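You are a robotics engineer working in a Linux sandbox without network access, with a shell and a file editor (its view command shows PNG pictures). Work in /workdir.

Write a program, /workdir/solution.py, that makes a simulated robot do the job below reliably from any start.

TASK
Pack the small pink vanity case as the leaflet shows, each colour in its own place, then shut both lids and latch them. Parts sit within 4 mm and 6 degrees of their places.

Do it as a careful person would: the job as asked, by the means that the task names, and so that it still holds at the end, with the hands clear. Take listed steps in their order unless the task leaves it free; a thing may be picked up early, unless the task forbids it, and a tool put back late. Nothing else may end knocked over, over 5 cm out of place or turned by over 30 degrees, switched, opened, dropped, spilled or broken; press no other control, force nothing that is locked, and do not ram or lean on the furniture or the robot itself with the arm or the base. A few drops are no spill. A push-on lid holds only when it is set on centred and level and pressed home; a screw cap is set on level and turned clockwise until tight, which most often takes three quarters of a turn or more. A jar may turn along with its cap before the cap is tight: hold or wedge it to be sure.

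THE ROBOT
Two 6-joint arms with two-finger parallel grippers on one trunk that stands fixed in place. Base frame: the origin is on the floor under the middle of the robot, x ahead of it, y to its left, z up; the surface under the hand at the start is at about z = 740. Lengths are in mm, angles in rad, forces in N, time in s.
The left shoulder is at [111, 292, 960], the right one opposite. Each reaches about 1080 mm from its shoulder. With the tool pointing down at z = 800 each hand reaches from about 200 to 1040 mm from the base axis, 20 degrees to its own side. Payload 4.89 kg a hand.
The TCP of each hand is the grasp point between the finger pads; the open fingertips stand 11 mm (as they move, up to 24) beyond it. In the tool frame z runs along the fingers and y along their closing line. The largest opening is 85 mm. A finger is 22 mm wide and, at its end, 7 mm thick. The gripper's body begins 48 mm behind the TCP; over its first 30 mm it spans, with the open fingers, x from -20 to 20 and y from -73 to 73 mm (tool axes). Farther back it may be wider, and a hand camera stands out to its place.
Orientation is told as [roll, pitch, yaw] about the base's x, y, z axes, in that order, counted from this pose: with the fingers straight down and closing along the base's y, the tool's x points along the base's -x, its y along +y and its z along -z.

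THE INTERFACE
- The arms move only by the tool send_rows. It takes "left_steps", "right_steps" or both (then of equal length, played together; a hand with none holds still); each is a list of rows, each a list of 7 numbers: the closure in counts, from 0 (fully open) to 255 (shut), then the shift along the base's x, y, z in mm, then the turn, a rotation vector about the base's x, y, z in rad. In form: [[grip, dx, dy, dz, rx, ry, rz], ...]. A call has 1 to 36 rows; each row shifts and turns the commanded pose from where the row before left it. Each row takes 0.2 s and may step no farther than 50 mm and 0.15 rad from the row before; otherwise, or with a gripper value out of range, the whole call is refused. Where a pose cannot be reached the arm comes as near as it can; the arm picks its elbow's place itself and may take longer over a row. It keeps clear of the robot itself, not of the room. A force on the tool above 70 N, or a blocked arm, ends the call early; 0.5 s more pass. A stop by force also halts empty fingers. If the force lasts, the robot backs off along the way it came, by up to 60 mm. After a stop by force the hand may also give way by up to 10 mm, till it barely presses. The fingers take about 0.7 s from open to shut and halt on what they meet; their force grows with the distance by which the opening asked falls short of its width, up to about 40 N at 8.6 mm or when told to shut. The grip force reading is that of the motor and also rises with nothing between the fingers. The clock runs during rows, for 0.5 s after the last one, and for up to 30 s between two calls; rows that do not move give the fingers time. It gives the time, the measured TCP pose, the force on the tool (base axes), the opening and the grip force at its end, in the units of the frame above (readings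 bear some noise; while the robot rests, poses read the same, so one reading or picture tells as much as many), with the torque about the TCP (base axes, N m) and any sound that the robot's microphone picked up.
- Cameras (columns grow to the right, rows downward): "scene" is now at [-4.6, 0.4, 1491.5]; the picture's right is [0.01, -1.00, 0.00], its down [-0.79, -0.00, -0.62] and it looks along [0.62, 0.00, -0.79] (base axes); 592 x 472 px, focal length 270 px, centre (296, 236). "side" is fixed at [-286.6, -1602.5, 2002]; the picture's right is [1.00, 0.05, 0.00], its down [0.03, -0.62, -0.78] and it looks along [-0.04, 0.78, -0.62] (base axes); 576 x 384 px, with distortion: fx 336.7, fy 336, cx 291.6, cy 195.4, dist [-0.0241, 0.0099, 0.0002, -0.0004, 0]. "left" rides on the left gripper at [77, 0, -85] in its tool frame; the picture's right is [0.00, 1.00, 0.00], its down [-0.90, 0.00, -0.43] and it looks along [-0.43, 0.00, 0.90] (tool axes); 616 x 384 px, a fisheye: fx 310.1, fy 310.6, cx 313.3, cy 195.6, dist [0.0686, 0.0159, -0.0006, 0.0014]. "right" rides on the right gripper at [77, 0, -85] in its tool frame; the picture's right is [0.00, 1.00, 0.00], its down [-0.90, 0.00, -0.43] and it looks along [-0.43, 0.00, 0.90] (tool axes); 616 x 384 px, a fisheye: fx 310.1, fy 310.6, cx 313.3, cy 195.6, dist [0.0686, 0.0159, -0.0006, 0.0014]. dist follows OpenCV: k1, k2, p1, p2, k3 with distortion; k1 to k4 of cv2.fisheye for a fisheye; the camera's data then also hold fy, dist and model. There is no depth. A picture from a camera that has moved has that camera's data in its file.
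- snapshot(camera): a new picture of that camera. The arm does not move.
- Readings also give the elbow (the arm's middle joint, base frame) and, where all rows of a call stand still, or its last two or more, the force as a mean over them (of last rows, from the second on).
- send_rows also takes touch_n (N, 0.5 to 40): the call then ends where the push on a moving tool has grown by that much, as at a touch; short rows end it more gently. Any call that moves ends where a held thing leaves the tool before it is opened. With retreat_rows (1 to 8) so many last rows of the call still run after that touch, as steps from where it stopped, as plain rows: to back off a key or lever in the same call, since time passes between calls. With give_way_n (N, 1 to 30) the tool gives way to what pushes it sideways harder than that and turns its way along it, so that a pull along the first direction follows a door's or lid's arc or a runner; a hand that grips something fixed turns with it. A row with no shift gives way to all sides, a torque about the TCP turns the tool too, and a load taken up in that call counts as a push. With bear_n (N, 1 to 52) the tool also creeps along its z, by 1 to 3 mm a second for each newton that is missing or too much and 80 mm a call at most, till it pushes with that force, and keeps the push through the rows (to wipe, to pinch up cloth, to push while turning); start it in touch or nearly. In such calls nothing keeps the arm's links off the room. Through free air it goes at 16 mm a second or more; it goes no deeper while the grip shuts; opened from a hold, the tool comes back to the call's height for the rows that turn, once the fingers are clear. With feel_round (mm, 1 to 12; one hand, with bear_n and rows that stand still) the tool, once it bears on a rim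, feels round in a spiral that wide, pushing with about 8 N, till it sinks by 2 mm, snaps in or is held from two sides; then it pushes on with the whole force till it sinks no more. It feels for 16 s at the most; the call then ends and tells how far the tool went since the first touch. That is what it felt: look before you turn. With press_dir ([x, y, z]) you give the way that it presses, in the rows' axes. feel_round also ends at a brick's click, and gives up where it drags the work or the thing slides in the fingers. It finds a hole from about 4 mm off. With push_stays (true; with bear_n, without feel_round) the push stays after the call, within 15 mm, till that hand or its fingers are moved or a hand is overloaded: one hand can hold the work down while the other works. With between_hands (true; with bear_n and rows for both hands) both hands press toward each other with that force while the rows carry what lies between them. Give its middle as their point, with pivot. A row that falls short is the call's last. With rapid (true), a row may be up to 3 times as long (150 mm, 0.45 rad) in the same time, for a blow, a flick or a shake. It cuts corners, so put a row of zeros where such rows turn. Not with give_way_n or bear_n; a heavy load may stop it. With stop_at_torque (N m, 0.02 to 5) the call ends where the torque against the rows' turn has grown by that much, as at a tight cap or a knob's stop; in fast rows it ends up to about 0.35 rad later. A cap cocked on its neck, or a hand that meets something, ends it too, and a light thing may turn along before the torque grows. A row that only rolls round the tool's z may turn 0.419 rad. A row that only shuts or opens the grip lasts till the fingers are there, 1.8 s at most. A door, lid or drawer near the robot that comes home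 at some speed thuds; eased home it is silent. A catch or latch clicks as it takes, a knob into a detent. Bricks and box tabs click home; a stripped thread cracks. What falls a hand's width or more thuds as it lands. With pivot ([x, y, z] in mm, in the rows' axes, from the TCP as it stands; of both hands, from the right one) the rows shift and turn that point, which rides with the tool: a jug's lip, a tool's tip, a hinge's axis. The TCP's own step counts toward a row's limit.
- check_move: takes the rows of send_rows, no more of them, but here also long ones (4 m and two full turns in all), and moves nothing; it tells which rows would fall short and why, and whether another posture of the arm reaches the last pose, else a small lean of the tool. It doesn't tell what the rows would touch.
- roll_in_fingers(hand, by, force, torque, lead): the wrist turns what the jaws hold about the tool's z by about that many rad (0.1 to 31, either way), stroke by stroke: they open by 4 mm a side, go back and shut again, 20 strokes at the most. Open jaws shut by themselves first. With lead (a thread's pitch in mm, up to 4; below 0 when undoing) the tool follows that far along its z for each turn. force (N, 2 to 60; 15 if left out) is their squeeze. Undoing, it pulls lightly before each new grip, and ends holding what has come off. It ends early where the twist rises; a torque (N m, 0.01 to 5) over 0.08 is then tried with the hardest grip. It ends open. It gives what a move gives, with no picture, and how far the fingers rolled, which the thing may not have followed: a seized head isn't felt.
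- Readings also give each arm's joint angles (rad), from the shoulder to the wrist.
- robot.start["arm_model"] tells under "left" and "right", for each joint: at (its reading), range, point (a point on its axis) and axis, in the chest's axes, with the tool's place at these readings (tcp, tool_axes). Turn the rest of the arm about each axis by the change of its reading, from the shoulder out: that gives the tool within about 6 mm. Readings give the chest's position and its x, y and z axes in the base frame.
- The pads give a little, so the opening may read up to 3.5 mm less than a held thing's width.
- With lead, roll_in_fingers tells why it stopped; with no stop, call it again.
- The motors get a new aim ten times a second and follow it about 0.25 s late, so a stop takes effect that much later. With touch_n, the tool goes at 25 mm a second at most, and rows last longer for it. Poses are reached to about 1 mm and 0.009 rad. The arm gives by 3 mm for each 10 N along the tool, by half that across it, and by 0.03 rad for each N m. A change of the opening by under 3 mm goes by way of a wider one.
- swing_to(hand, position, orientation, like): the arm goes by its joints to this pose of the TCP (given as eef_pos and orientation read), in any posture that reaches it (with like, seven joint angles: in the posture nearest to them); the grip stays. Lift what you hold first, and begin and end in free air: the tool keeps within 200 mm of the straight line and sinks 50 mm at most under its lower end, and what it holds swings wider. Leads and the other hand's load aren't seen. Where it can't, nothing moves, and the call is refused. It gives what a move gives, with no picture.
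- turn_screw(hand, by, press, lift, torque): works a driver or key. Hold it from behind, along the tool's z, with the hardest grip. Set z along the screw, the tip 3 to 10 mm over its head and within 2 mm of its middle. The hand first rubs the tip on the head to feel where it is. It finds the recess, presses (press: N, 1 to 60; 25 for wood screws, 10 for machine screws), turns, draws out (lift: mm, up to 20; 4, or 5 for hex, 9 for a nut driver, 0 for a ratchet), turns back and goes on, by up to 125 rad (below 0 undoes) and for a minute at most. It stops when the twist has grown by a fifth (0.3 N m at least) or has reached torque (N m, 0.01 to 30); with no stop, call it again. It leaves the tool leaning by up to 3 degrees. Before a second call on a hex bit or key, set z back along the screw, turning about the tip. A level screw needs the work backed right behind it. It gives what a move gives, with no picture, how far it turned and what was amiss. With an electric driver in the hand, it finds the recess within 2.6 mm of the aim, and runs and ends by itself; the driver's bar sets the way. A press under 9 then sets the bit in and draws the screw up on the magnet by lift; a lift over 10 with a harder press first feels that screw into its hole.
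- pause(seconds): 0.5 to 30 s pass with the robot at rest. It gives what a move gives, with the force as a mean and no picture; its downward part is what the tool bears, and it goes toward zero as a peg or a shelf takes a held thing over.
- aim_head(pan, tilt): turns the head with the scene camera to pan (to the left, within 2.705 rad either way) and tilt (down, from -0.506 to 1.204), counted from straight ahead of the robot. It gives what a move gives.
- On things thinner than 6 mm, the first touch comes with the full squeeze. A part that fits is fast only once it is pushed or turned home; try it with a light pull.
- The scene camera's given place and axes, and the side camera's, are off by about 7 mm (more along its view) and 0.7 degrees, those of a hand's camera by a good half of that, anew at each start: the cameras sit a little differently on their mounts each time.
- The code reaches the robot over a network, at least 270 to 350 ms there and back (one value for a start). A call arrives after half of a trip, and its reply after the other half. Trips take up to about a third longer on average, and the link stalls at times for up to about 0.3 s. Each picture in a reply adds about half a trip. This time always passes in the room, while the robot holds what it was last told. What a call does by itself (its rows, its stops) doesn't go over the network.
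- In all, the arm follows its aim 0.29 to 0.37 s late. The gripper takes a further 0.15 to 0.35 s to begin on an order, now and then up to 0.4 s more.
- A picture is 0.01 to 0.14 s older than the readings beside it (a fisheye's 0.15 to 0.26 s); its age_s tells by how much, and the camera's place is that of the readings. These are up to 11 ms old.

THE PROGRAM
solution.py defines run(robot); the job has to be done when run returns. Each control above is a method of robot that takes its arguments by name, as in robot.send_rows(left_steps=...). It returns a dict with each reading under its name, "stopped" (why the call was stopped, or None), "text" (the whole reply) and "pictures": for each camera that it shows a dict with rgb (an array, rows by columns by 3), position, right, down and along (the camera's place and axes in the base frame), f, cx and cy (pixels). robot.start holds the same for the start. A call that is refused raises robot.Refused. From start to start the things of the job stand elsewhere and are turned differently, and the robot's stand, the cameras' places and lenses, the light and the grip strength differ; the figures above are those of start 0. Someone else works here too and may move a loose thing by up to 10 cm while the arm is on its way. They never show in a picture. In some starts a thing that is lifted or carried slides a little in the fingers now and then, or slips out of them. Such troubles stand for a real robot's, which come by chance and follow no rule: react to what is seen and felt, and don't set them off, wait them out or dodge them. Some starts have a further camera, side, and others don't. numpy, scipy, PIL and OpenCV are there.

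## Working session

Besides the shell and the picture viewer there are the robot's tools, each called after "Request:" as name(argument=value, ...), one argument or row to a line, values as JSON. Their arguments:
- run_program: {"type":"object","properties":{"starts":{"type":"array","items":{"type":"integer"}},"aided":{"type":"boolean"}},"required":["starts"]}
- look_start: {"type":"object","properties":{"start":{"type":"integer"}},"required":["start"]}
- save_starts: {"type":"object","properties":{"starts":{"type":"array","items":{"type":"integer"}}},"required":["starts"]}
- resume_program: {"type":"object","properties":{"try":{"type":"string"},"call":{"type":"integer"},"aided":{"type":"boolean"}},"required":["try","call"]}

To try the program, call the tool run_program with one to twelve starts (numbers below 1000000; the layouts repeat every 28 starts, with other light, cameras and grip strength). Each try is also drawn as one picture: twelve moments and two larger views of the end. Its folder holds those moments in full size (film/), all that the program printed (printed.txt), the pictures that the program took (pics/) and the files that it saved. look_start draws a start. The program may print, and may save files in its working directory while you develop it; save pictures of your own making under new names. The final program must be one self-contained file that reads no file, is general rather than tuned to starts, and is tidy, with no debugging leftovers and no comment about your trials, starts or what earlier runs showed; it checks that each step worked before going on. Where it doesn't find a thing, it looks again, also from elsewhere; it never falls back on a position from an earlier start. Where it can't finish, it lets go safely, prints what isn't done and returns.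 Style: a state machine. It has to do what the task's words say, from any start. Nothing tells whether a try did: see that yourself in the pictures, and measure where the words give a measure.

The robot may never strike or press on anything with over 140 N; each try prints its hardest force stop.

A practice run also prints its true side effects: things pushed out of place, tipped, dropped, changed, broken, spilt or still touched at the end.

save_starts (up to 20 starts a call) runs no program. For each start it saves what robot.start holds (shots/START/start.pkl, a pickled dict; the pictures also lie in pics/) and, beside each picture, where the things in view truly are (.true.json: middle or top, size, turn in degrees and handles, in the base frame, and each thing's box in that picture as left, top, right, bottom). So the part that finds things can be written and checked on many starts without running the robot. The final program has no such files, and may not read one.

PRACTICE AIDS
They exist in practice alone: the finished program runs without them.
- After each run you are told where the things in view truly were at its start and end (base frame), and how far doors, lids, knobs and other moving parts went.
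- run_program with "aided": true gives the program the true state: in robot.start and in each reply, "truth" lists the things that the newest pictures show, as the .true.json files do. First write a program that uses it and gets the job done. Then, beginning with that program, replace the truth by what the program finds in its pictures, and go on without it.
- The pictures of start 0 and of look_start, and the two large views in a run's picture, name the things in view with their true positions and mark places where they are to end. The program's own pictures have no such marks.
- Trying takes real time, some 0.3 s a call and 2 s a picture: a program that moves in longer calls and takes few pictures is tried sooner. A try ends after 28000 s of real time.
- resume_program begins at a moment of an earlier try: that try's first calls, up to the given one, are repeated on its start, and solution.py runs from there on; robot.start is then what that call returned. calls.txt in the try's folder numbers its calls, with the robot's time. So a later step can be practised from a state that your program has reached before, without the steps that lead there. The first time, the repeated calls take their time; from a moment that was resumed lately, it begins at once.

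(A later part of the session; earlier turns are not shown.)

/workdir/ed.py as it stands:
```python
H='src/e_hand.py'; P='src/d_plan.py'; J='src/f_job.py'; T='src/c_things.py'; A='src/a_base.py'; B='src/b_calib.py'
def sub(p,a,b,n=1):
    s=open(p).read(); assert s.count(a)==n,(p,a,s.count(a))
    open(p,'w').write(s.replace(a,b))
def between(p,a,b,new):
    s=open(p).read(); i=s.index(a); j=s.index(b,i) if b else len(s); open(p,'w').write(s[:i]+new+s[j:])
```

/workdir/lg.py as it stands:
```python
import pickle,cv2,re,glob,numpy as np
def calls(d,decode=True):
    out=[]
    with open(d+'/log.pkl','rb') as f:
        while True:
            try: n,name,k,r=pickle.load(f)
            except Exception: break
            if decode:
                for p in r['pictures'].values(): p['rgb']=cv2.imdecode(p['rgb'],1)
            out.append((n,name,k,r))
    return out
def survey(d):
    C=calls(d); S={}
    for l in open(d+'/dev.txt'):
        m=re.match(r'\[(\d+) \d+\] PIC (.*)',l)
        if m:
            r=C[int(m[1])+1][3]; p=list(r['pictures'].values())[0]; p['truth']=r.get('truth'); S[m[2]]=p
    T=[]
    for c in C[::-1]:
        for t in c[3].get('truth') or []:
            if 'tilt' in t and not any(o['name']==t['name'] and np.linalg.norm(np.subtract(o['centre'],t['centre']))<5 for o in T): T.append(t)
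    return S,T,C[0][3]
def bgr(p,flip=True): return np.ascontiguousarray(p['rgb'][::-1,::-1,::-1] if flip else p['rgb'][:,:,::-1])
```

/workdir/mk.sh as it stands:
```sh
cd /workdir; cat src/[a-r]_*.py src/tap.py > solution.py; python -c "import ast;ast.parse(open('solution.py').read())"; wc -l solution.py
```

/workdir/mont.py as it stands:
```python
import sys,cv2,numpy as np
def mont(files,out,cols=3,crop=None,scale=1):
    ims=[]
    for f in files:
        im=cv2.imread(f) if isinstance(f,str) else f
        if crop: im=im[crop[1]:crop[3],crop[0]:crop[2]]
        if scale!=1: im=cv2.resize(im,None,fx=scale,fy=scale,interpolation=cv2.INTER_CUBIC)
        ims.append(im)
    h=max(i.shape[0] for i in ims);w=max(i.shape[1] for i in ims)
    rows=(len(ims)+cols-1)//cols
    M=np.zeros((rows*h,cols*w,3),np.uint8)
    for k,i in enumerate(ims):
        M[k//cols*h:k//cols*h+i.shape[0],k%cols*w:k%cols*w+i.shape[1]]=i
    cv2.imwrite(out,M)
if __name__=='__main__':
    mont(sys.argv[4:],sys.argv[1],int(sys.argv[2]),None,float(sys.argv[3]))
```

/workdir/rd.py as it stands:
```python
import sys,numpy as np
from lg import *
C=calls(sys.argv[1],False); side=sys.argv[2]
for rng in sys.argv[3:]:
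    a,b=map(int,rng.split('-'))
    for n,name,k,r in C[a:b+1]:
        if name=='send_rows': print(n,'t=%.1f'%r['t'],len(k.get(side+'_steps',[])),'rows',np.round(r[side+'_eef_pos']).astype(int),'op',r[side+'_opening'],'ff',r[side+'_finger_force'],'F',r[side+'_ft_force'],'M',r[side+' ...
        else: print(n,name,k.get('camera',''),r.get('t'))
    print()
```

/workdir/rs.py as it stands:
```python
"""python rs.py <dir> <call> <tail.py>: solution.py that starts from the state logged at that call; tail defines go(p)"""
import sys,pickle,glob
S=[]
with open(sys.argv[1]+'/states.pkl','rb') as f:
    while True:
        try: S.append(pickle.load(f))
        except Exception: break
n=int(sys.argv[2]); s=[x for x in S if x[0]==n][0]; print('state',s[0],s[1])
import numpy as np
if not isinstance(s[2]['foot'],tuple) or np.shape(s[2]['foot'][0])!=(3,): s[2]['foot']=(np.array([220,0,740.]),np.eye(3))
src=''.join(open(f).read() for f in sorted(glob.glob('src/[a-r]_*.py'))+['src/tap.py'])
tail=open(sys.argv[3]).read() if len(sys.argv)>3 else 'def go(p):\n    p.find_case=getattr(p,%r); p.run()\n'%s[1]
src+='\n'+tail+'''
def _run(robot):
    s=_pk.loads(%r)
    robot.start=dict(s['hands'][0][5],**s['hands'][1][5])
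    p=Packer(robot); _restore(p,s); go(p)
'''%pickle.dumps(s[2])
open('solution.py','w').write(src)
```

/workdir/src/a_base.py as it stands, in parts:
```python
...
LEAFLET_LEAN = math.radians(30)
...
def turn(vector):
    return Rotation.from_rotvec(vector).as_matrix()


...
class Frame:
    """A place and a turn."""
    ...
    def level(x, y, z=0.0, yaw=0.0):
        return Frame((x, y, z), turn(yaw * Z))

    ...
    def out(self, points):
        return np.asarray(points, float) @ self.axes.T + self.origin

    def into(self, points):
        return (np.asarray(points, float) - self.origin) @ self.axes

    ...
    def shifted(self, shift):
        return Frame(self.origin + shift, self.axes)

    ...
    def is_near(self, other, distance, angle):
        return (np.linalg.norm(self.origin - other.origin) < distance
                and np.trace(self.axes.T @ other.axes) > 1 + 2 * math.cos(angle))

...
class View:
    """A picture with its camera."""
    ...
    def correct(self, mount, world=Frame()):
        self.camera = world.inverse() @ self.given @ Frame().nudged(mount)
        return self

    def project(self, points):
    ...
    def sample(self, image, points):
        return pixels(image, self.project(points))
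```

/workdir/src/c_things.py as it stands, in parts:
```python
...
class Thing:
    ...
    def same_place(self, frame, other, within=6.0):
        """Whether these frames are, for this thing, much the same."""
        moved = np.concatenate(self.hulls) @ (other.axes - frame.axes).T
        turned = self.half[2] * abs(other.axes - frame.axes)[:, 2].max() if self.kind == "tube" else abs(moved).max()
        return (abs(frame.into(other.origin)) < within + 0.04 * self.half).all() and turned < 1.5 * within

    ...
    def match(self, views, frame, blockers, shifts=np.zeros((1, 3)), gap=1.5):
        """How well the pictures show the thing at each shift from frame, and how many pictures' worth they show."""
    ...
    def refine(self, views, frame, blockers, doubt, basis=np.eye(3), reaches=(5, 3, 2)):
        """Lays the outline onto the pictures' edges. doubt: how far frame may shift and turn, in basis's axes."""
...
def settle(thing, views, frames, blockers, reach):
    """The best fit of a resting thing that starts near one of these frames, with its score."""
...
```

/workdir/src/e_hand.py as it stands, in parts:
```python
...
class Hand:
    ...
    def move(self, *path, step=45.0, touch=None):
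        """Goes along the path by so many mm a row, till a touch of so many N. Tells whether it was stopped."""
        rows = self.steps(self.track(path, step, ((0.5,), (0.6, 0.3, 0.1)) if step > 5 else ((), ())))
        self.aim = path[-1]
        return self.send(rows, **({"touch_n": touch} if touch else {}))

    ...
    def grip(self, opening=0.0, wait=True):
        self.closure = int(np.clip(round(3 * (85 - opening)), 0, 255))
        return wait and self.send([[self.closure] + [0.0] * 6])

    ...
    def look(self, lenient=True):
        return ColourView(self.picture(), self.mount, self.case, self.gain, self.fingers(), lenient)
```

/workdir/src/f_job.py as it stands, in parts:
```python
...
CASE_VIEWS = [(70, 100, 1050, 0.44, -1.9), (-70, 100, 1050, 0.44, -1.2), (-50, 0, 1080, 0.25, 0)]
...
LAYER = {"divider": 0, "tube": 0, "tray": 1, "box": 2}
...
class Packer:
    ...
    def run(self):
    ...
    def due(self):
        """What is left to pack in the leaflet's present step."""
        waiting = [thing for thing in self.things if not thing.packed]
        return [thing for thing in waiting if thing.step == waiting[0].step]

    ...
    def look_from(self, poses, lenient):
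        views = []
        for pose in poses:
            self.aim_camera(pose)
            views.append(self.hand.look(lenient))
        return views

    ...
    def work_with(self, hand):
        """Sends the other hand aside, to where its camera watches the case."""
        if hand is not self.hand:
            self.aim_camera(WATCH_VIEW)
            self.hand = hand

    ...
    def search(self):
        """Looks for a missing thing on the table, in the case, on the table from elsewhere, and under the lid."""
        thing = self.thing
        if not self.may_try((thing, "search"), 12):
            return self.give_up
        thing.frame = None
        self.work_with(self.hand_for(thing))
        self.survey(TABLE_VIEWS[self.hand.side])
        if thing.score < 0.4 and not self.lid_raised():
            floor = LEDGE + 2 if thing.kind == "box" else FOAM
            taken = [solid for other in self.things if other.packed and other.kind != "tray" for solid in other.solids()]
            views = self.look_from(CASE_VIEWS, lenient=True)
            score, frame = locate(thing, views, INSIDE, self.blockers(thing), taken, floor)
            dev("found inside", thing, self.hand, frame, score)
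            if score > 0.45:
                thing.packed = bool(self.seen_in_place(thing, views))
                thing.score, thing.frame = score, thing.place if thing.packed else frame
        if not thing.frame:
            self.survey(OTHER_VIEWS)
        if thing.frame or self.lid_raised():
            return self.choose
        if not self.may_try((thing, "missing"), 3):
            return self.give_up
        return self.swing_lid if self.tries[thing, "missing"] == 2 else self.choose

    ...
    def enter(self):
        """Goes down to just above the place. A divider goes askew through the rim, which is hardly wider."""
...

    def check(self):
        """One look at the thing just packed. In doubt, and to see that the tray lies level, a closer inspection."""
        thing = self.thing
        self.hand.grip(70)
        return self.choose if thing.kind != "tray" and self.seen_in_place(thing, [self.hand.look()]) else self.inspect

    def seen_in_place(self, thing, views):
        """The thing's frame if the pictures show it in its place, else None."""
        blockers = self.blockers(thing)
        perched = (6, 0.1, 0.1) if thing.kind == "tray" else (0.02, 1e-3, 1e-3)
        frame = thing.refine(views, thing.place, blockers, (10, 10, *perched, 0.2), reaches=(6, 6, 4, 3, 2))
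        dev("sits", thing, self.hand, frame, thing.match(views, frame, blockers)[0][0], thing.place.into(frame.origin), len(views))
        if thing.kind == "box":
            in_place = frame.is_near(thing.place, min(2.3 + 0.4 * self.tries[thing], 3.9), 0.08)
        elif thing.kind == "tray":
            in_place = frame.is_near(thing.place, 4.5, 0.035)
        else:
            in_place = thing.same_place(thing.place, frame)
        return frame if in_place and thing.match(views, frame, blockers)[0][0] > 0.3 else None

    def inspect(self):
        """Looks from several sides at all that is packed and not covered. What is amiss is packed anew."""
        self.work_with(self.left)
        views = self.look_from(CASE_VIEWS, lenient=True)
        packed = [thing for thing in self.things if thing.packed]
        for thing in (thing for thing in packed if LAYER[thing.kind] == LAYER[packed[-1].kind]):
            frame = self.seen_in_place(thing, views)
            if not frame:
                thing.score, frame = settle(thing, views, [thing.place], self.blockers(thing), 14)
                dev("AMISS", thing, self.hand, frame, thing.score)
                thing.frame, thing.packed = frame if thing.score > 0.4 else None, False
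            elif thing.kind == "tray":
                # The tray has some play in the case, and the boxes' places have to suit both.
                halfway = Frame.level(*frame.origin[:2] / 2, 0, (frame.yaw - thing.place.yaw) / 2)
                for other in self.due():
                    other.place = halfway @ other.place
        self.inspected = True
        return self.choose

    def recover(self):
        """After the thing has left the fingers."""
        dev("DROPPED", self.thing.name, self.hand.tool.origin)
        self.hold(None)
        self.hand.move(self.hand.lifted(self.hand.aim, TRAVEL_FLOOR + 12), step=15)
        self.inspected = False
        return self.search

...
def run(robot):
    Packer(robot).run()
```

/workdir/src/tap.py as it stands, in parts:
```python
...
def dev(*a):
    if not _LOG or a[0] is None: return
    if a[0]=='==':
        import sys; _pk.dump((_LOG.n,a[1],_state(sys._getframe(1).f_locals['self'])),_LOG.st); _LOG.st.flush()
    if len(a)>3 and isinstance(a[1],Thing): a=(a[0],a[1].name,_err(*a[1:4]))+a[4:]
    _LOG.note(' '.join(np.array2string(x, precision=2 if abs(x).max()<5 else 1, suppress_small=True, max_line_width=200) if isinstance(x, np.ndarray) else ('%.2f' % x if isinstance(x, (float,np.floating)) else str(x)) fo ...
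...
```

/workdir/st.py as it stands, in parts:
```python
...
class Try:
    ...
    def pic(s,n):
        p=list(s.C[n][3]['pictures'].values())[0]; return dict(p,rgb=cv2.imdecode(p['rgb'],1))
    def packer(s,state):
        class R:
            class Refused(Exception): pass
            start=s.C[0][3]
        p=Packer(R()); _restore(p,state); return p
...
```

```bash
cd /workdir; grep -v others runs/031_start99/dev.txt | cut -c1-170 | sed 's/  */ /g' | head -70; python rd.py runs/031_start99 right 10-26
```

```text
[0 739] == check tray
[1 741] == inspect tray
[8 755] sits tray at [ 0.9 0.2 856.6] ERR [ 0.9 0.2 -7.4] tilt 4.0/4 dyaw 0.4 0.78 [ 0.2 -0.9 6.6] 3
[8 755] AMISS tray at [ 4.2 -0.2 849.1] ERR [ 4.2 -0.2 -14.9] tilt 1.1/4 dyaw 1.8 0.69
[8 755] == choose tray
[9 760] plan tray 0 0.00 1.70 3.28 26 [ 0. 0. 15.]
[9 760] == approach tray
[12 764] hover tray at [ 5.2 -0.9 851.8] ERR [ 5.2 -0.9 -12.2] tilt 3.8/4 dyaw 0.0 0.60 [ 0.98 -0.69 2.68]
[13 768] == lift tray
[14 770] grip 6.20 [ 0.3 -0.3 11.9]
[15 772] == carry tray
[17 774] == measure tray
[19 774] fits [0.53 0.58 0.62] -58.01
[19 774] nominal tray at [ 0.3 -0.8 896.1] ERR [ 0.3 0.2 -14.9] tilt 0.3/3 dyaw -0.0
[19 774] held tray at [ 0.3 -2.4 905.9] ERR [ 0.3 -1.4 -5.1] tilt 3.1/3 dyaw -0.0 [ 1.6 -0. -9.8] -58.01 6.20
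[19 774] == carry tray
[21 778] == measure tray
[23 778] fits [0.63 0.67 0.67] -3.23
[23 778] nominal tray at [ -0.2 -0.3 896.6] ERR [ 0.8 -1.3 -5.4] tilt 0.4/1 dyaw -0.0
[23 778] held tray at [ -0.2 0.2 902.3] ERR [ 0.8 -0.8 0.3] tilt 0.4/1 dyaw -0.0 [-0.2 0. -5.7] -0.33 6.20
[23 778] == enter tray
[24 782] == seat tray
[27 789] STOP stopped in row 4 (right hand): the force on the tool changed by as much as was asked; the commanded pose now l
[27 789] seat [0. 0. 0.] [ 0.5 -1.1 19. ]
[28 791] == carry tray
[30 793] == measure tray
[32 793] fits [0.65 0.6 0.63] -17.88
[32 793] nominal tray at [ -1.1 1.7 884. ] ERR [-0.1 -1.3 1. ] tilt 0.7/1 dyaw -0.5
[32 793] held tray at [ -1.1 1.9 883.4] ERR [-0.1 -1.1 0.4] tilt 0.7/1 dyaw -0.5 [-0.23 0. 0.59] 0.43 6.20
[32 793] == enter tray
[33 797] == seat tray
[36 801] eased [-2.4 -3.6 0. ]
[37 803] STOP stopped in row 4 (right hand): the force on the tool changed by as much as was asked; the commanded pose now l
[37 803] seat [0. 0. 0.] [-0.5 -1.5 17.9]
[38 805] == carry tray
[40 807] == measure tray
[42 807] fits [0.61 0.62 0.67] -43.54
[42 807] nominal tray at [ 0.2 0.7 884.6] ERR [ 0.2 -1.3 0.6] tilt 1.1/2 dyaw 0.5
[42 807] held tray at [ 0.2 0.7 885.2] ERR [ 0.2 -1.3 1.2] tilt 2.3/2 dyaw 0.4 [ 0.03 0. -0.62] -43.54 6.10
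[42 807] == carry tray
[44 811] == measure tray
[46 811] fits [0.66 0.66 0.66] 1.41
[46 811] nominal tray at [ -0.2 1.1 884.2] ERR [-0.2 -0.9 0.2] tilt 0.9/1 dyaw 0.4
[46 811] held tray at [ -0.2 1.1 884.3] ERR [-0.2 -0.9 0.3] tilt 0.9/1 dyaw 0.4 [ 0.1 0. -0.1] 0.11 6.10
[46 811] == enter tray
[47 815] == seat tray
[50 820] eased [-0.1 -3.2 0. ]
[51 821] STOP stopped in row 3 (right hand): the force on the tool changed by as much as was asked; the commanded pose now l
[51 821] seat [0. 0. 0.] [-0.4 -1.6 20. ]
[52 823] == carry tray
[54 825] == measure tray
[56 825] fits [0.62 0.61 0.61] 20.86
[56 825] nominal tray at [ -1.3 1.1 883.5] ERR [-0.3 -0.9 0.5] tilt 0.8/1 dyaw -0.4
[56 825] held tray at [ -1.3 1.2 883.3] ERR [-0.3 -0.8 0.3] tilt 0.8/1 dyaw -0.4 [-0.08 0. 0.24] 0.20 6.00
[56 825] == enter tray
[57 829] == seat tray
[58 831] STOP stopped in row 4 (right hand): the force on the tool changed by as much as was asked; the commanded pose now l
[58 831] seat [0. 0. 0.] [ 0.8 -0.8 17.5]
[59 833] == carry tray
[61 835] == measure tray
[63 835] fits [0.59 0.6 0.66] -64.00
[63 835] nominal tray at [ -1.6 1.4 884.6] ERR [ 0.4 -1.6 0.6] tilt 1.2/3 dyaw -0.3
[63 835] held tray at [ -1.6 1.8 885.2] ERR [ 0.4 -1.2 1.2] tilt 3.4/3 dyaw -0.4 [-0.35 0. -0.63] -64.00 6.00
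[63 835] == carry tray
[65 839] == measure tray
[67 839] fits [0.65 0.65 0.65] -1.01
[67 839] nominal tray at [ -0.9 2. 884.7] ERR [ 0.1 -0. 0.7] tilt 1.2/1 dyaw -0.4
[67 839] held tray at [ -0.9 1.7 884.5] ERR [ 0.1 -0.3 0.5] tilt 1.2/1 dyaw -0.4 [0.21 0. 0.18] -0.08 6.00
[67 839] == enter tray
[68 843] == seat tray
10 t=763.5 11 rows [536 -45 937] op 26.0 ff 0.0 F [0.9, 0.5, -0.4] M [0.01, 0.01, 0.02]  []
11 check_move  None
12 snapshot right None
13 t=768.0 12 rows [537 -45 882] op 26.0 ff 0.1 F [-0.5, -0.7, 0.3] M [-0.02, 0.03, 0.03]  []
14 t=769.8 1 rows [537 -46 882] op 6.2 ff 27.7 F [0.4, -2.1, 0.7] M [0.05, -0.19, -0.27]  []
15 t=771.7 4 rows [536 -45 909] op 6.2 ff 26.8 F [-0.1, -0.7, -0.8] M [0.0, 0.0, 0.03]  []
16 t=773.5 4 rows [533 -46 929] op 6.2 ff 26.8 F [0.3, 0.1, -1.3] M [0.0, 0.03, -0.05]  []
17 check_move  None
18 snapshot right None
19 snapshot left None
20 t=777.6 4 rows [532 -42 920] op 6.2 ff 26.7 F [-0.3, -0.1, -0.8] M [0.02, 0.01, 0.0]  []
21 check_move  None
22 snapshot right None
23 snapshot left None
24 t=781.5 4 rows [532 -44 899] op 6.2 ff 26.9 F [-0.6, -0.5, -0.7] M [0.0, 0.02, 0.01]  []
25 t=785.4 14 rows [533 -42 892] op 6.2 ff 26.7 F [-0.5, -2.3, 0.3] M [0.15, -0.21, -0.11]  []
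26 t=787.4 5 rows [532 -42 889] op 6.2 ff 27.2 F [0.5, -1.2, 1.2] M [0.2, -0.29, -0.16]  []
```

View /workdir/runs/031_start99/film.png

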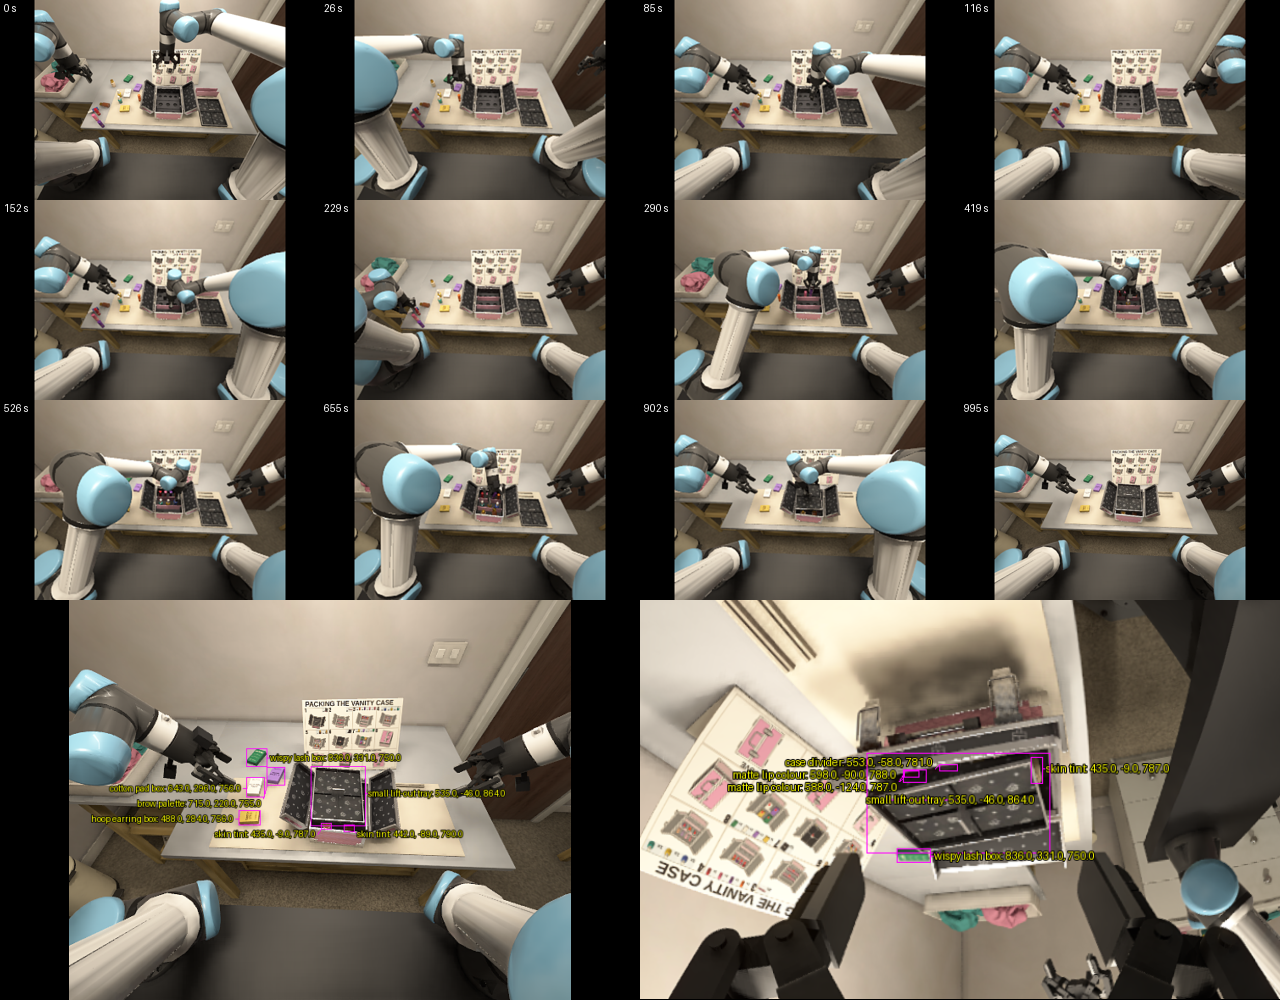

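```bash
cd /workdir; python - <<'E'
from lg import *
for d,rng in (('runs/031_start99',range(0,30)),('runs/026_start99',range(290,345))):
    C=calls(d,False); print(d)
    for n in rng:
        tr=C[n][3].get('truth')
        if tr and C[n][3]['pictures']: print(n,[(t['name'][-9:],np.round(t['centre']).astype(int).tolist(),t.get('yaw')) for t in tr if any(k in t['name'] for k in('divider','tray','plain lid'))])
E
```

```text
runs/031_start99
4 [('e divider', [553, -59, 781], 85.0), ('e divider', [473, -54, 781], 85.0), ('-out tray', [533, -45, 864], 89.0)]
6 [('e divider', [553, -59, 781], 85.0), ('e divider', [473, -54, 781], 85.0), ('-out tray', [533, -45, 864], 89.0)]
8 [('e divider', [553, -59, 781], 85.0), ('e divider', [473, -54, 781], 85.0), ('-out tray', [533, -45, 864], 89.0)]
12 [('e divider', [553, -59, 781], 85.0), ('e divider', [473, -54, 781], 85.0), ('-out tray', [533, -45, 864], 89.0)]
18 [('e divider', [553, -59, 781], 85.0), ('e divider', [473, -54, 781], 85.0), ('-out tray', [533, -46, 911], 90.0)]
19 [('e divider', [553, -59, 781], 85.0), ('e divider', [473, -54, 781], 85.0), ('-out tray', [533, -46, 911], 90.0)]
22 [('e divider', [553, -59, 781], 85.0), ('e divider', [473, -54, 781], 85.0), ('-out tray', [532, -44, 902], 90.0)]
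23 [('e divider', [553, -59, 781], 85.0), ('e divider', [473, -54, 781], 85.0), ('-out tray', [532, -44, 902], 90.0)]
runs/026_start99
290 [('e divider', [573, -45, 781], 90.0), ('e divider', [493, -45, 781], 90.0), ('-out tray', [488, -367, 766], -90.0)]
292 [('e divider', [573, -45, 781], 90.0), ('e divider', [493, -45, 781], 90.0), ('-out tray', [488, -367, 766], -90.0)]
294 [('e divider', [573, -45, 781], 90.0), ('e divider', [493, -45, 781], 90.0), ('-out tray', [488, -367, 766], -90.0)]
298 [('e divider', [573, -45, 781], 90.0), ('e divider', [493, -45, 781], 90.0), ('-out tray', [488, -367, 766], -90.0)]
305 [('e divider', [573, -45, 781], 90.0), ('e divider', [493, -45, 781], 90.0), ('-out tray', [483, -280, 766], -91.0)]
307 [('e divider', [573, -45, 781], 90.0), ('e divider', [493, -45, 781], 90.0), ('-out tray', [483, -280, 766], -91.0)]
309 [('e divider', [573, -45, 781], 90.0), ('e divider', [493, -45, 781], 90.0), ('-out tray', [483, -280, 766], -91.0)]
312 [('e divider', [573, -45, 781], 90.0), ('e divider', [493, -45, 781], 90.0), ('-out tray', [483, -280, 766], -91.0)]
318 [('e divider', [573, -45, 781], 90.0), ('e divider', [493, -45, 781], 90.0), ('-out tray', [533, -57, 884], 90.0)]
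319 [('e divider', [573, -45, 781], 90.0), ('e divider', [493, -45, 781], 90.0), ('-out tray', [533, -57, 884], 90.0)]
322 [('e divider', [573, -45, 781], 90.0), ('e divider', [493, -45, 781], 90.0), ('-out tray', [533, -43, 890], 90.0)]
323 [('e divider', [573, -45, 781], 90.0), ('e divider', [493, -45, 781], 90.0), ('-out tray', [533, -43, 890], 90.0)]
330 [('e divider', [573, -45, 781], 90.0), ('e divider', [493, -45, 781], 90.0), ('-out tray', [533, -44, 856], 90.0)]
334 [('e divider', [573, -45, 781], 90.0), ('e divider', [493, -45, 781], 90.0), ('-out tray', [533, -44, 856], 90.0)]
340 [('e divider', [573, -45, 781], 90.0), ('e divider', [493, -45, 781], 90.0), ('-out tray', [533, -44, 856], 90.0)]
341 [('e divider', [573, -45, 781], 90.0), ('e divider', [493, -45, 781], 90.0), ('-out tray', [533, -44, 856], 90.0)]
```

```bash
cd /workdir; cat > /tmp/e.py <<'E'
from ed import *
between(J,"    def check(self):","    def recover(self):",'''    def check(self):
        """One look at the thing just packed. In doubt, and to see that the tray lies level, a closer inspection."""
        thing = self.thing
        self.hand.grip(70)
        return self.choose if thing.kind != "tray" and self.sits(thing, [self.hand.look()])[0] else self.inspect

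    def sits(self, thing, views):
        """Whether the pictures show the thing in its place, and its frame in them."""
        blockers = self.blockers(thing)
        perched = (6, 0.1, 0.1) if thing.kind == "tray" else (0.02, 1e-3, 1e-3)
        frame = thing.refine(views, thing.place, blockers, (10, 10, *perched, 0.2), reaches=(6, 6, 4, 3, 2))
        dev("sits", thing, self.hand, frame, thing.match(views, frame, blockers)[0][0], thing.place.into(frame.origin), len(views))
        if thing.kind == "box":
            in_place = frame.is_near(thing.place, min(2.3 + 0.4 * self.tries[thing], 3.9), 0.08)
        elif thing.kind == "tray":
            in_place = frame.is_near(thing.place, 4.5, 0.035)
        else:
            in_place = thing.same_place(thing.place, frame)
        return in_place and thing.match(views, frame, blockers)[0][0] > 0.3, frame

    def inspect(self):
        """Looks from several sides at all that is packed and not covered. What is amiss is packed anew."""
        self.work_with(self.left)
        views = self.look_from(CASE_VIEWS, lenient=True)
        packed = [thing for thing in self.things if thing.packed]
        for thing in (thing for thing in packed if LAYER[thing.kind] == LAYER[packed[-1].kind]):
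            thing.packed, frame = self.sits(thing, views)
            if not thing.packed:
                thing.score, frame = settle(thing, views, [thing.place, frame], self.blockers(thing), 14)
                dev("AMISS", thing, self.hand, frame, thing.score)
                thing.frame = frame if thing.score > 0.4 else None
            elif thing.kind == "tray":
                # The tray has some play in the case, and the boxes' places have to suit both.
                halfway = Frame.level(*frame.origin[:2] / 2, 0, (frame.yaw - thing.place.yaw) / 2)
                for other in self.due():
                    other.place = halfway @ other.place
        self.inspected = True
        return self.choose

''')
sub(J,"thing.packed = bool(self.seen_in_place(thing, views))","thing.packed = self.sits(thing, views)[0]")
E
PYTHONPATH=. python /tmp/e.py; grep -n "== .* tray" runs/030_start104/dev.txt; cat > perch_tail.py <<'E'
def go(p):
    p.goal = p.goal.shifted((0, 4.0, 0))
    p.enter()
    h = p.hand
    h.move(p.goal.shifted(8*Z), step=2.5, touch=3)
    p.find_case = p.release
    p.run()
E
n=$(grep "== enter tray" runs/030_start104/dev.txt | sed 's/\[\([0-9]*\).*/\1/'); echo $n; python rs.py runs/030_start104 $n perch_tail.py
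```

```text
261:[255 563] == approach tray
264:[259 572] == lift tray
266:[261 577] == carry tray
267:[263 582] == measure tray
271:[265 582] == enter tray
272:[266 586] == seat tray
275:[269 592] == release tray
276:[272 598] == check tray
278:[274 600] == choose tray
265
state 265 enter
```

Request:
resume_program(
  try="030_start104",
  call=265,
  aided=true,
)

```text
start 104: the program ran to its end; ended at 895 s after 133 calls; force stops 0; side effects: none; picture: runs/032_start104/film.png
truly, at the start (base frame, mm): case divider middle [746.0, -367.0, 776.0], turned -90.0 degrees; case divider middle [784.0, -367.0, 776.0], turned -90.0 degrees; matte lip colour middle [450.0, 281.0, 776.0], turned -153.0 degrees; matte lip colour middle [673.0, 473.0, 776.0], turned -166.0 degrees; matte lip colour middle [740.0, 195.0, 782.0], turned 157.0 degrees; matte lip colour middle [616.0, 309.0, 782.0], turned -148.0 degrees; nail lacquer middle [791.0, 66.0, 782.0], turned 29.0 degrees; nail lacquer middle [881.0, 298.0, 776.0], turned 68.0 degrees; nail lacquer middle [553.0, 196.0, 782.0], turned 34.0 degrees; skin tint middle [554.0, 497.0, 776.0], turned -25.0 degrees; skin tint middle [671.0, 375.0, 782.0], turned -130.0 degrees; small lift-out tray middle [593.0, -413.0, 766.0], turned -7.0 degrees; wispy lash box middle [486.0, 375.0, 756.0], turned -151.0 degrees; cotton pad box middle [800.0, 272.0, 756.0], turned -169.0 degrees; brow palette middle [653.0, 206.0, 756.0], turned 50.0 degrees; hoop earring box middle [479.0, 109.0, 756.0], turned 180.0 degrees
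truly, at the end (base frame, mm): matte lip colour middle [715.0, 19.0, 787.0], turned -62.0 degrees; matte lip colour middle [713.0, -25.0, 787.0], turned 179.0 degrees; matte lip colour middle [715.0, -66.0, 787.0], turned 172.0 degrees; matte lip colour middle [714.0, -108.0, 787.0], turned 123.0 degrees; nail lacquer middle [632.0, 11.0, 787.0], turned 119.0 degrees; nail lacquer middle [633.0, -44.0, 787.0], turned 69.0 degrees; nail lacquer middle [632.0, -101.0, 787.0], turned 19.0 degrees; skin tint middle [551.0, -4.0, 787.0], turned -55.0 degrees; skin tint middle [552.0, -85.0, 787.0], turned -145.0 degrees; small lift-out tray middle [633.0, -43.0, 849.0], turned 90.0 degrees; wispy lash box middle [691.0, -2.0, 842.0], turned -90.0 degrees; cotton pad box middle [575.0, -86.0, 842.0], turned -90.0 degrees; brow palette middle [575.0, -1.0, 842.0], turned 90.0 degrees; hoop earring box middle [690.0, -87.0, 842.0], turned -91.0 degrees; vanity case plain lid middle [633.0, 13.0, 870.0], turned to -0.0 degrees (shut 0.0, open 135.0); vanity case handle lid middle [633.0, -101.0, 871.0], turned to -0.0 degrees (shut 0.0, open 135.0)
truly, parts that move: vanity case plain lid turns from 0 (shut) to 135 (open) degrees: -0 at the start, -0 to -0 on the way, -0 at the end; vanity case handle lid turns from 0 (shut) to 135 (open) degrees: -0 at the start, -0 to -0 on the way, -0 at the end
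The case is packed, shut and latched.
```

```bash
cd /workdir; grep -v others runs/032_start104/dev.txt | cut -c1-170 | sed 's/  */ /g' | grep -E "tray|sits|STOP|AMISS|seat \[|grip" | head -60
```

```text
[2 580] == release tray
[5 586] == check tray
[6 588] == inspect tray
[13 602] sits tray at [ 0.4 1.7 849.4] ERR [ 0.4 -0.3 0.4] tilt 0.0/0 dyaw 0.0 0.92 [ 1.73 -0.41 -0.6 ] 3
[13 602] == choose tray
[18 618] grip 50.80 [ 0.22 0.95 -1.05]
[27 635] STOP stopped in row 13 (left hand): the force on the tool changed by as much as was asked; the commanded pose now l
[27 635] seat [0. 0. 0.] [ 0.06 0.47 -0.83]
[33 644] sits white box at [-57.6 -40.4 842.3] ERR [0.4 0.6 0.3] tilt 0.0/0 dyaw 0.4 0.80 [-0.09 1.35 -0. ] 1
[38 659] grip 50.90 [ 0.12 -0.46 0.38]
[46 675] STOP stopped in row 13 (left hand): the force on the tool changed by as much as was asked; the commanded pose now l
[46 675] seat [0. 0. 0.] [ 0.99 -0.29 -0.31]
[52 684] sits green box at [ 58.8 44. 842.3] ERR [0.8 1. 0.3] tilt 0.0/0 dyaw -0.0 0.75 [ 0.9 0.51 -0. ] 1
[57 698] grip 52.00 [-0.82 0.22 0.54]
[64 712] STOP stopped in row 13 (left hand): the force on the tool changed by as much as was asked; the commanded pose now l
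[64 712] seat [0. 0. 0.] [-0.01 -0.16 -0.51]
[72 730] grip 52.00 [-0.47 0.91 0.6 ]
[79 744] STOP stopped in row 13 (left hand): the force on the tool changed by as much as was asked; the commanded pose now l
[79 744] seat [0. 0. 0.] [ 0.64 0.74 -0.43]
[85 753] sits lilac box at [-57.8 44.1 842.3] ERR [0.2 0.1 0.3] tilt 0.0/0 dyaw 0.0 0.80 [-0.31 0.62 -0. ] 1
[90 769] grip 51.20 [-0.91 -0.65 0.18]
[99 788] STOP stopped in row 13 (left hand): the force on the tool changed by as much as was asked; the commanded pose now l
[99 788] seat [0. 0. 0.] [-0.73 0.09 0.35]
[105 798] sits lemon box at [ 56.7 -41.5 842.3] ERR [-0.3 0.5 0.3] tilt 0.0/0 dyaw 0.3 0.65 [-1.22 0.27 0. ] 1
[111 811] sits green box at [ 58.5 43.3 842.3] ERR [0.5 0.3 0.3] tilt 0.0/0 dyaw 0.0 0.76 [ 0.55 -0.14 0. ] 3
[111 811] sits lemon box at [ 56.7 -42.2 842.3] ERR [-0.3 -0.2 0.3] tilt 0.0/0 dyaw 0.3 0.87 [-1.16 -0.49 0. ] 3
[111 811] sits lilac box at [-58.1 43.5 842.3] ERR [-0.1 -0.5 0.3] tilt 0.0/0 dyaw 0.1 0.85 [-0.61 0.01 0. ] 3
[111 811] sits white box at [-57.8 -40.8 842.3] ERR [0.2 0.2 0.3] tilt 0.0/0 dyaw 0.5 0.81 [-0.35 0.93 0. ] 3
[116 836] STOP stopped in row 19 (left hand): the force on the tool changed by as much as was asked; the commanded pose now l
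[123 862] STOP stopped in row 17 (right hand): the force on the tool changed by as much as was asked; the commanded pose now 
[127 875] STOP stopped in row 15 (right hand): the force on the tool changed by as much as was asked; the commanded pose now 
[131 889] STOP stopped in row 15 (right hand): the force on the tool changed by as much as was asked; the commanded pose now 
```

```bash
cd /workdir; sed -i 's/(0, 4.0, 0)/(0, 9.0, 0)/' perch_tail.py; python rs.py runs/030_start104 265 perch_tail.py
```

```text
state 265 enter
```

Request:
resume_program(
  try="030_start104",
  call=265,
  aided=true,
)

```text
start 104: the program ran to its end; ended at 914 s after 145 calls; force stops 0; side effects: none; picture: runs/033_start104/film.png
truly, at the start (base frame, mm): case divider middle [746.0, -367.0, 776.0], turned -90.0 degrees; case divider middle [784.0, -367.0, 776.0], turned -90.0 degrees; matte lip colour middle [450.0, 281.0, 776.0], turned -153.0 degrees; matte lip colour middle [673.0, 473.0, 776.0], turned -166.0 degrees; matte lip colour middle [740.0, 195.0, 782.0], turned 157.0 degrees; matte lip colour middle [616.0, 309.0, 782.0], turned -148.0 degrees; nail lacquer middle [791.0, 66.0, 782.0], turned 29.0 degrees; nail lacquer middle [881.0, 298.0, 776.0], turned 68.0 degrees; nail lacquer middle [553.0, 196.0, 782.0], turned 34.0 degrees; skin tint middle [554.0, 497.0, 776.0], turned -25.0 degrees; skin tint middle [671.0, 375.0, 782.0], turned -130.0 degrees; small lift-out tray middle [593.0, -413.0, 766.0], turned -7.0 degrees; wispy lash box middle [486.0, 375.0, 756.0], turned -151.0 degrees; cotton pad box middle [800.0, 272.0, 756.0], turned -169.0 degrees; brow palette middle [653.0, 206.0, 756.0], turned 50.0 degrees;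 hoop earring box middle [479.0, 109.0, 756.0], turned 180.0 degrees
truly, at the end (base frame, mm): case divider middle [673.0, -44.0, 781.0], turned 90.0 degrees; case divider middle [593.0, -45.0, 781.0], turned 90.0 degrees; small lift-out tray middle [631.0, -46.0, 849.0], turned 90.0 degrees; wispy lash box middle [689.0, -3.0, 842.0], turned -90.0 degrees; cotton pad box middle [574.0, -88.0, 842.0], turned -90.0 degrees; brow palette middle [573.0, -3.0, 842.0], turned 90.0 degrees; hoop earring box middle [689.0, -87.0, 842.0], turned -90.0 degrees; vanity case plain lid middle [633.0, 13.0, 870.0], turned to -0.0 degrees (shut 0.0, open 135.0); vanity case handle lid middle [633.0, -101.0, 871.0], turned to -0.0 degrees (shut 0.0, open 135.0); vanity case front latch middle [558.0, -41.0, 887.0], turned to -0.0 degrees (shut 0.0, open 120.0); vanity case rear latch middle [708.0, -41.0, 887.0], turned to -0.0 degrees (shut 0.0, open 120.0); small vanity case middle [633.0, -45.0, 794.0], turned -90.0 degrees; cream work board middle [633.0, -45.0, 748.0], turned -90.0 degrees
truly, parts that move: vanity case plain lid turns from 0 (shut) to 135 (open) degrees: 135 at the start, -0 to 135 on the way, -0 at the end; vanity case handle lid turns from 0 (shut) to 135 (open) degrees: 135 at the start, -0 to 135 on the way, -0 at the end; vanity case rear latch turns from 0 (shut) to 120 (open) degrees: 120 at the start, -0 to 120 on the way, -0 at the end; vanity case front latch turns from 0 (shut) to 120 (open) degrees: 120 at the start, -0 to 120 on the way, -0 at the end
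The case is packed, shut and latched.
```

```bash
cd /workdir; sh mk.sh; grep -v others runs/033_start104/dev.txt | cut -c1-170 | sed 's/  */ /g' | grep -E "tray|AMISS|seat \[|grip" | head -30
```

```text
1755 solution.py
[2 580] == release tray
[5 586] == check tray
[6 588] == inspect tray
[13 602] sits tray at [ 0.3 5.6 856.6] ERR [ 0.3 -0.4 0.6] tilt 4.8/5 dyaw 0.0 0.91 [ 5.6 -0.3 6.6] 3
[13 602] AMISS tray at [ 0.3 5.6 856.6] ERR [ 0.3 -0.4 0.6] tilt 4.8/5 dyaw 0.0 0.91
[13 602] == choose tray
[14 607] plan tray 0 0.00 5.43 3.31 26 [ 0. 0. 15.]
[14 607] == approach tray
[17 611] hover tray at [ 0.4 6. 856.4] ERR [ 0.4 -0. 0.4] tilt 4.6/5 dyaw 0.1 0.77 [ 0.15 0.41 -0.24]
[18 615] == lift tray
[19 617] grip 6.10 [-1.38 0.64 -0.06]
[20 619] == carry tray
[22 621] == measure tray
[24 621] nominal tray at [ -0.5 0.4 885. ] ERR [0.5 0.4 1. ] tilt 0.2/0 dyaw 0.0
[24 621] held tray at [ -0.5 0.6 885.2] ERR [0.5 0.6 1.2] tilt 0.2/0 dyaw 0.0 [-0.14 0. -0.16] -0.12 6.10
[24 621] == enter tray
[25 625] == seat tray
[26 628] seat [0. 0. 0.] [-1.69 -0.42 -0.22]
[26 628] == release tray
[29 634] == check tray
[30 636] == inspect tray
[37 650] sits tray at [ -1.5 -0.7 849.6] ERR [0.5 0.3 0.6] tilt 0.0/0 dyaw 0.2 0.92 [-0.68 1.53 -0.41] 3
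[37 650] == choose tray
[42 665] grip 50.80 [-0.48 0.74 1.08]
[51 683] seat [0. 0. 0.] [-0.16 -0.07 -0.75]
[62 707] grip 50.80 [-0.18 0.05 0.05]
[71 724] seat [0. 0. 0.] [ 1.8 -0.22 -0.25]
[82 747] grip 52.00 [-0.92 1.02 1.14]
[91 764] seat [0. 0. 0.] [ 0.2 -0.8 -0.4]
[102 788] grip 51.20 [-0.21 0.45 0.08]
```

```bash
cd /workdir; export OMP_NUM_THREADS=1 OPENBLAS_NUM_THREADS=1; cat > t23.py <<'E'
from st import *
ims=[]
for d in sorted(glob.glob('runs/030*')):
    T=Try(d); s=[x for x in T.S if x[1]=='choose'][0]; p=T.packer(s[2]); h=p.left
    ns=[c[0] for c in T.C[:s[0]] if c[1]=='snapshot' and c[2]['camera']=='left']
    F=p.leaflet@Frame(axes=turn(LEAFLET_LEAN*Y))
    ys=np.arange(215,-215,-1.05); zs=np.arange(270,10,-1.05)
    pts=F.out(np.stack(np.broadcast_arrays(0,ys[None],zs[:,None]),-1))
    best=None
    acc=0;w=0
    for n in ns:
        v=View(T.pic(n)).correct(h.mount,h.case); im=v.sample(v.rgb,pts); uv=v.project(pts)
        res=np.abs(np.cross(np.gradient(uv,axis=0),np.gradient(uv,axis=1)))
        ok=np.isfinite(im).all(2)&(uv[...,1]<230); k=ok*res**6
        acc=acc+np.nan_to_num(im)*k[...,None]; w=w+k
    ims.append((acc/(w[...,None]+1e-30))[:,:,::-1].clip(0,255).astype(np.uint8))
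cv2.imwrite('v/a.png',np.vstack([np.hstack(ims[i:i+3]) for i in (0,3,6,9)]))
E
timeout 500 python t23.py 2>&1 | tail -3
```

```text
/workdir/t23.py:13: DeprecationWarning: Arrays of 2-dimensional vectors are deprecated. Use arrays of 3-dimensional vectors instead. (deprecated in NumPy 2.0)
  res=np.abs(np.cross(np.gradient(uv,axis=0),np.gradient(uv,axis=1)))
```

View /workdir/v/a.png

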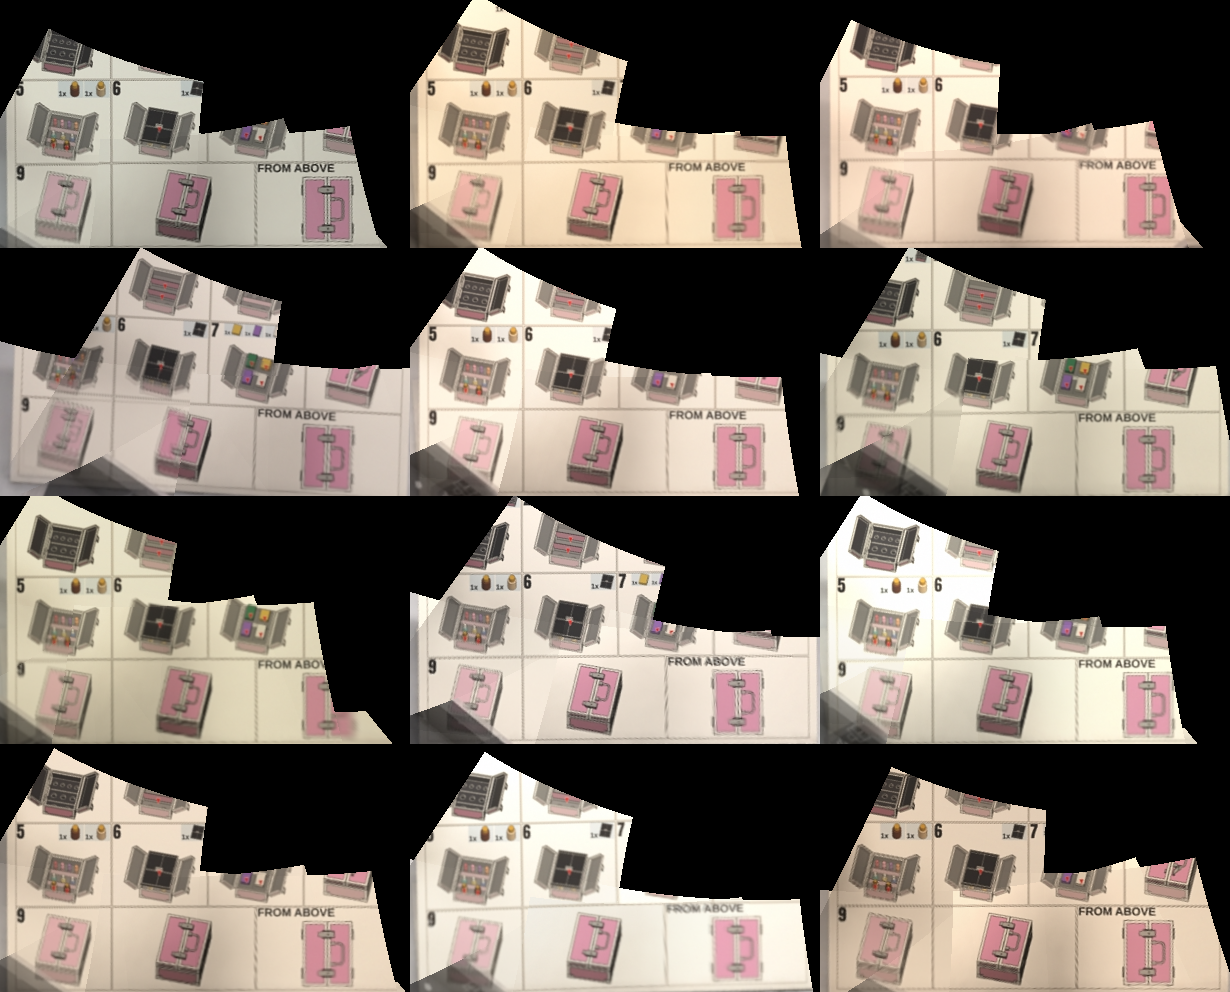

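```bash
cd /workdir; export OMP_NUM_THREADS=1 OPENBLAS_NUM_THREADS=1; sed -i 's/ys=np.arange(215,-215,-1.05); zs=np.arange(270,10,-1.05)/ys=np.arange(200,95,-0.35); zs=np.arange(195,100,-0.35)/; s/for i in (0,3,6,9)/for i in (0,4,8)/; s/ims\[i:i+3\]/ims[i:i+4]/' t23.py; timeout 500 python t23.py 2>/dev/null
```

```text
(no output)
```

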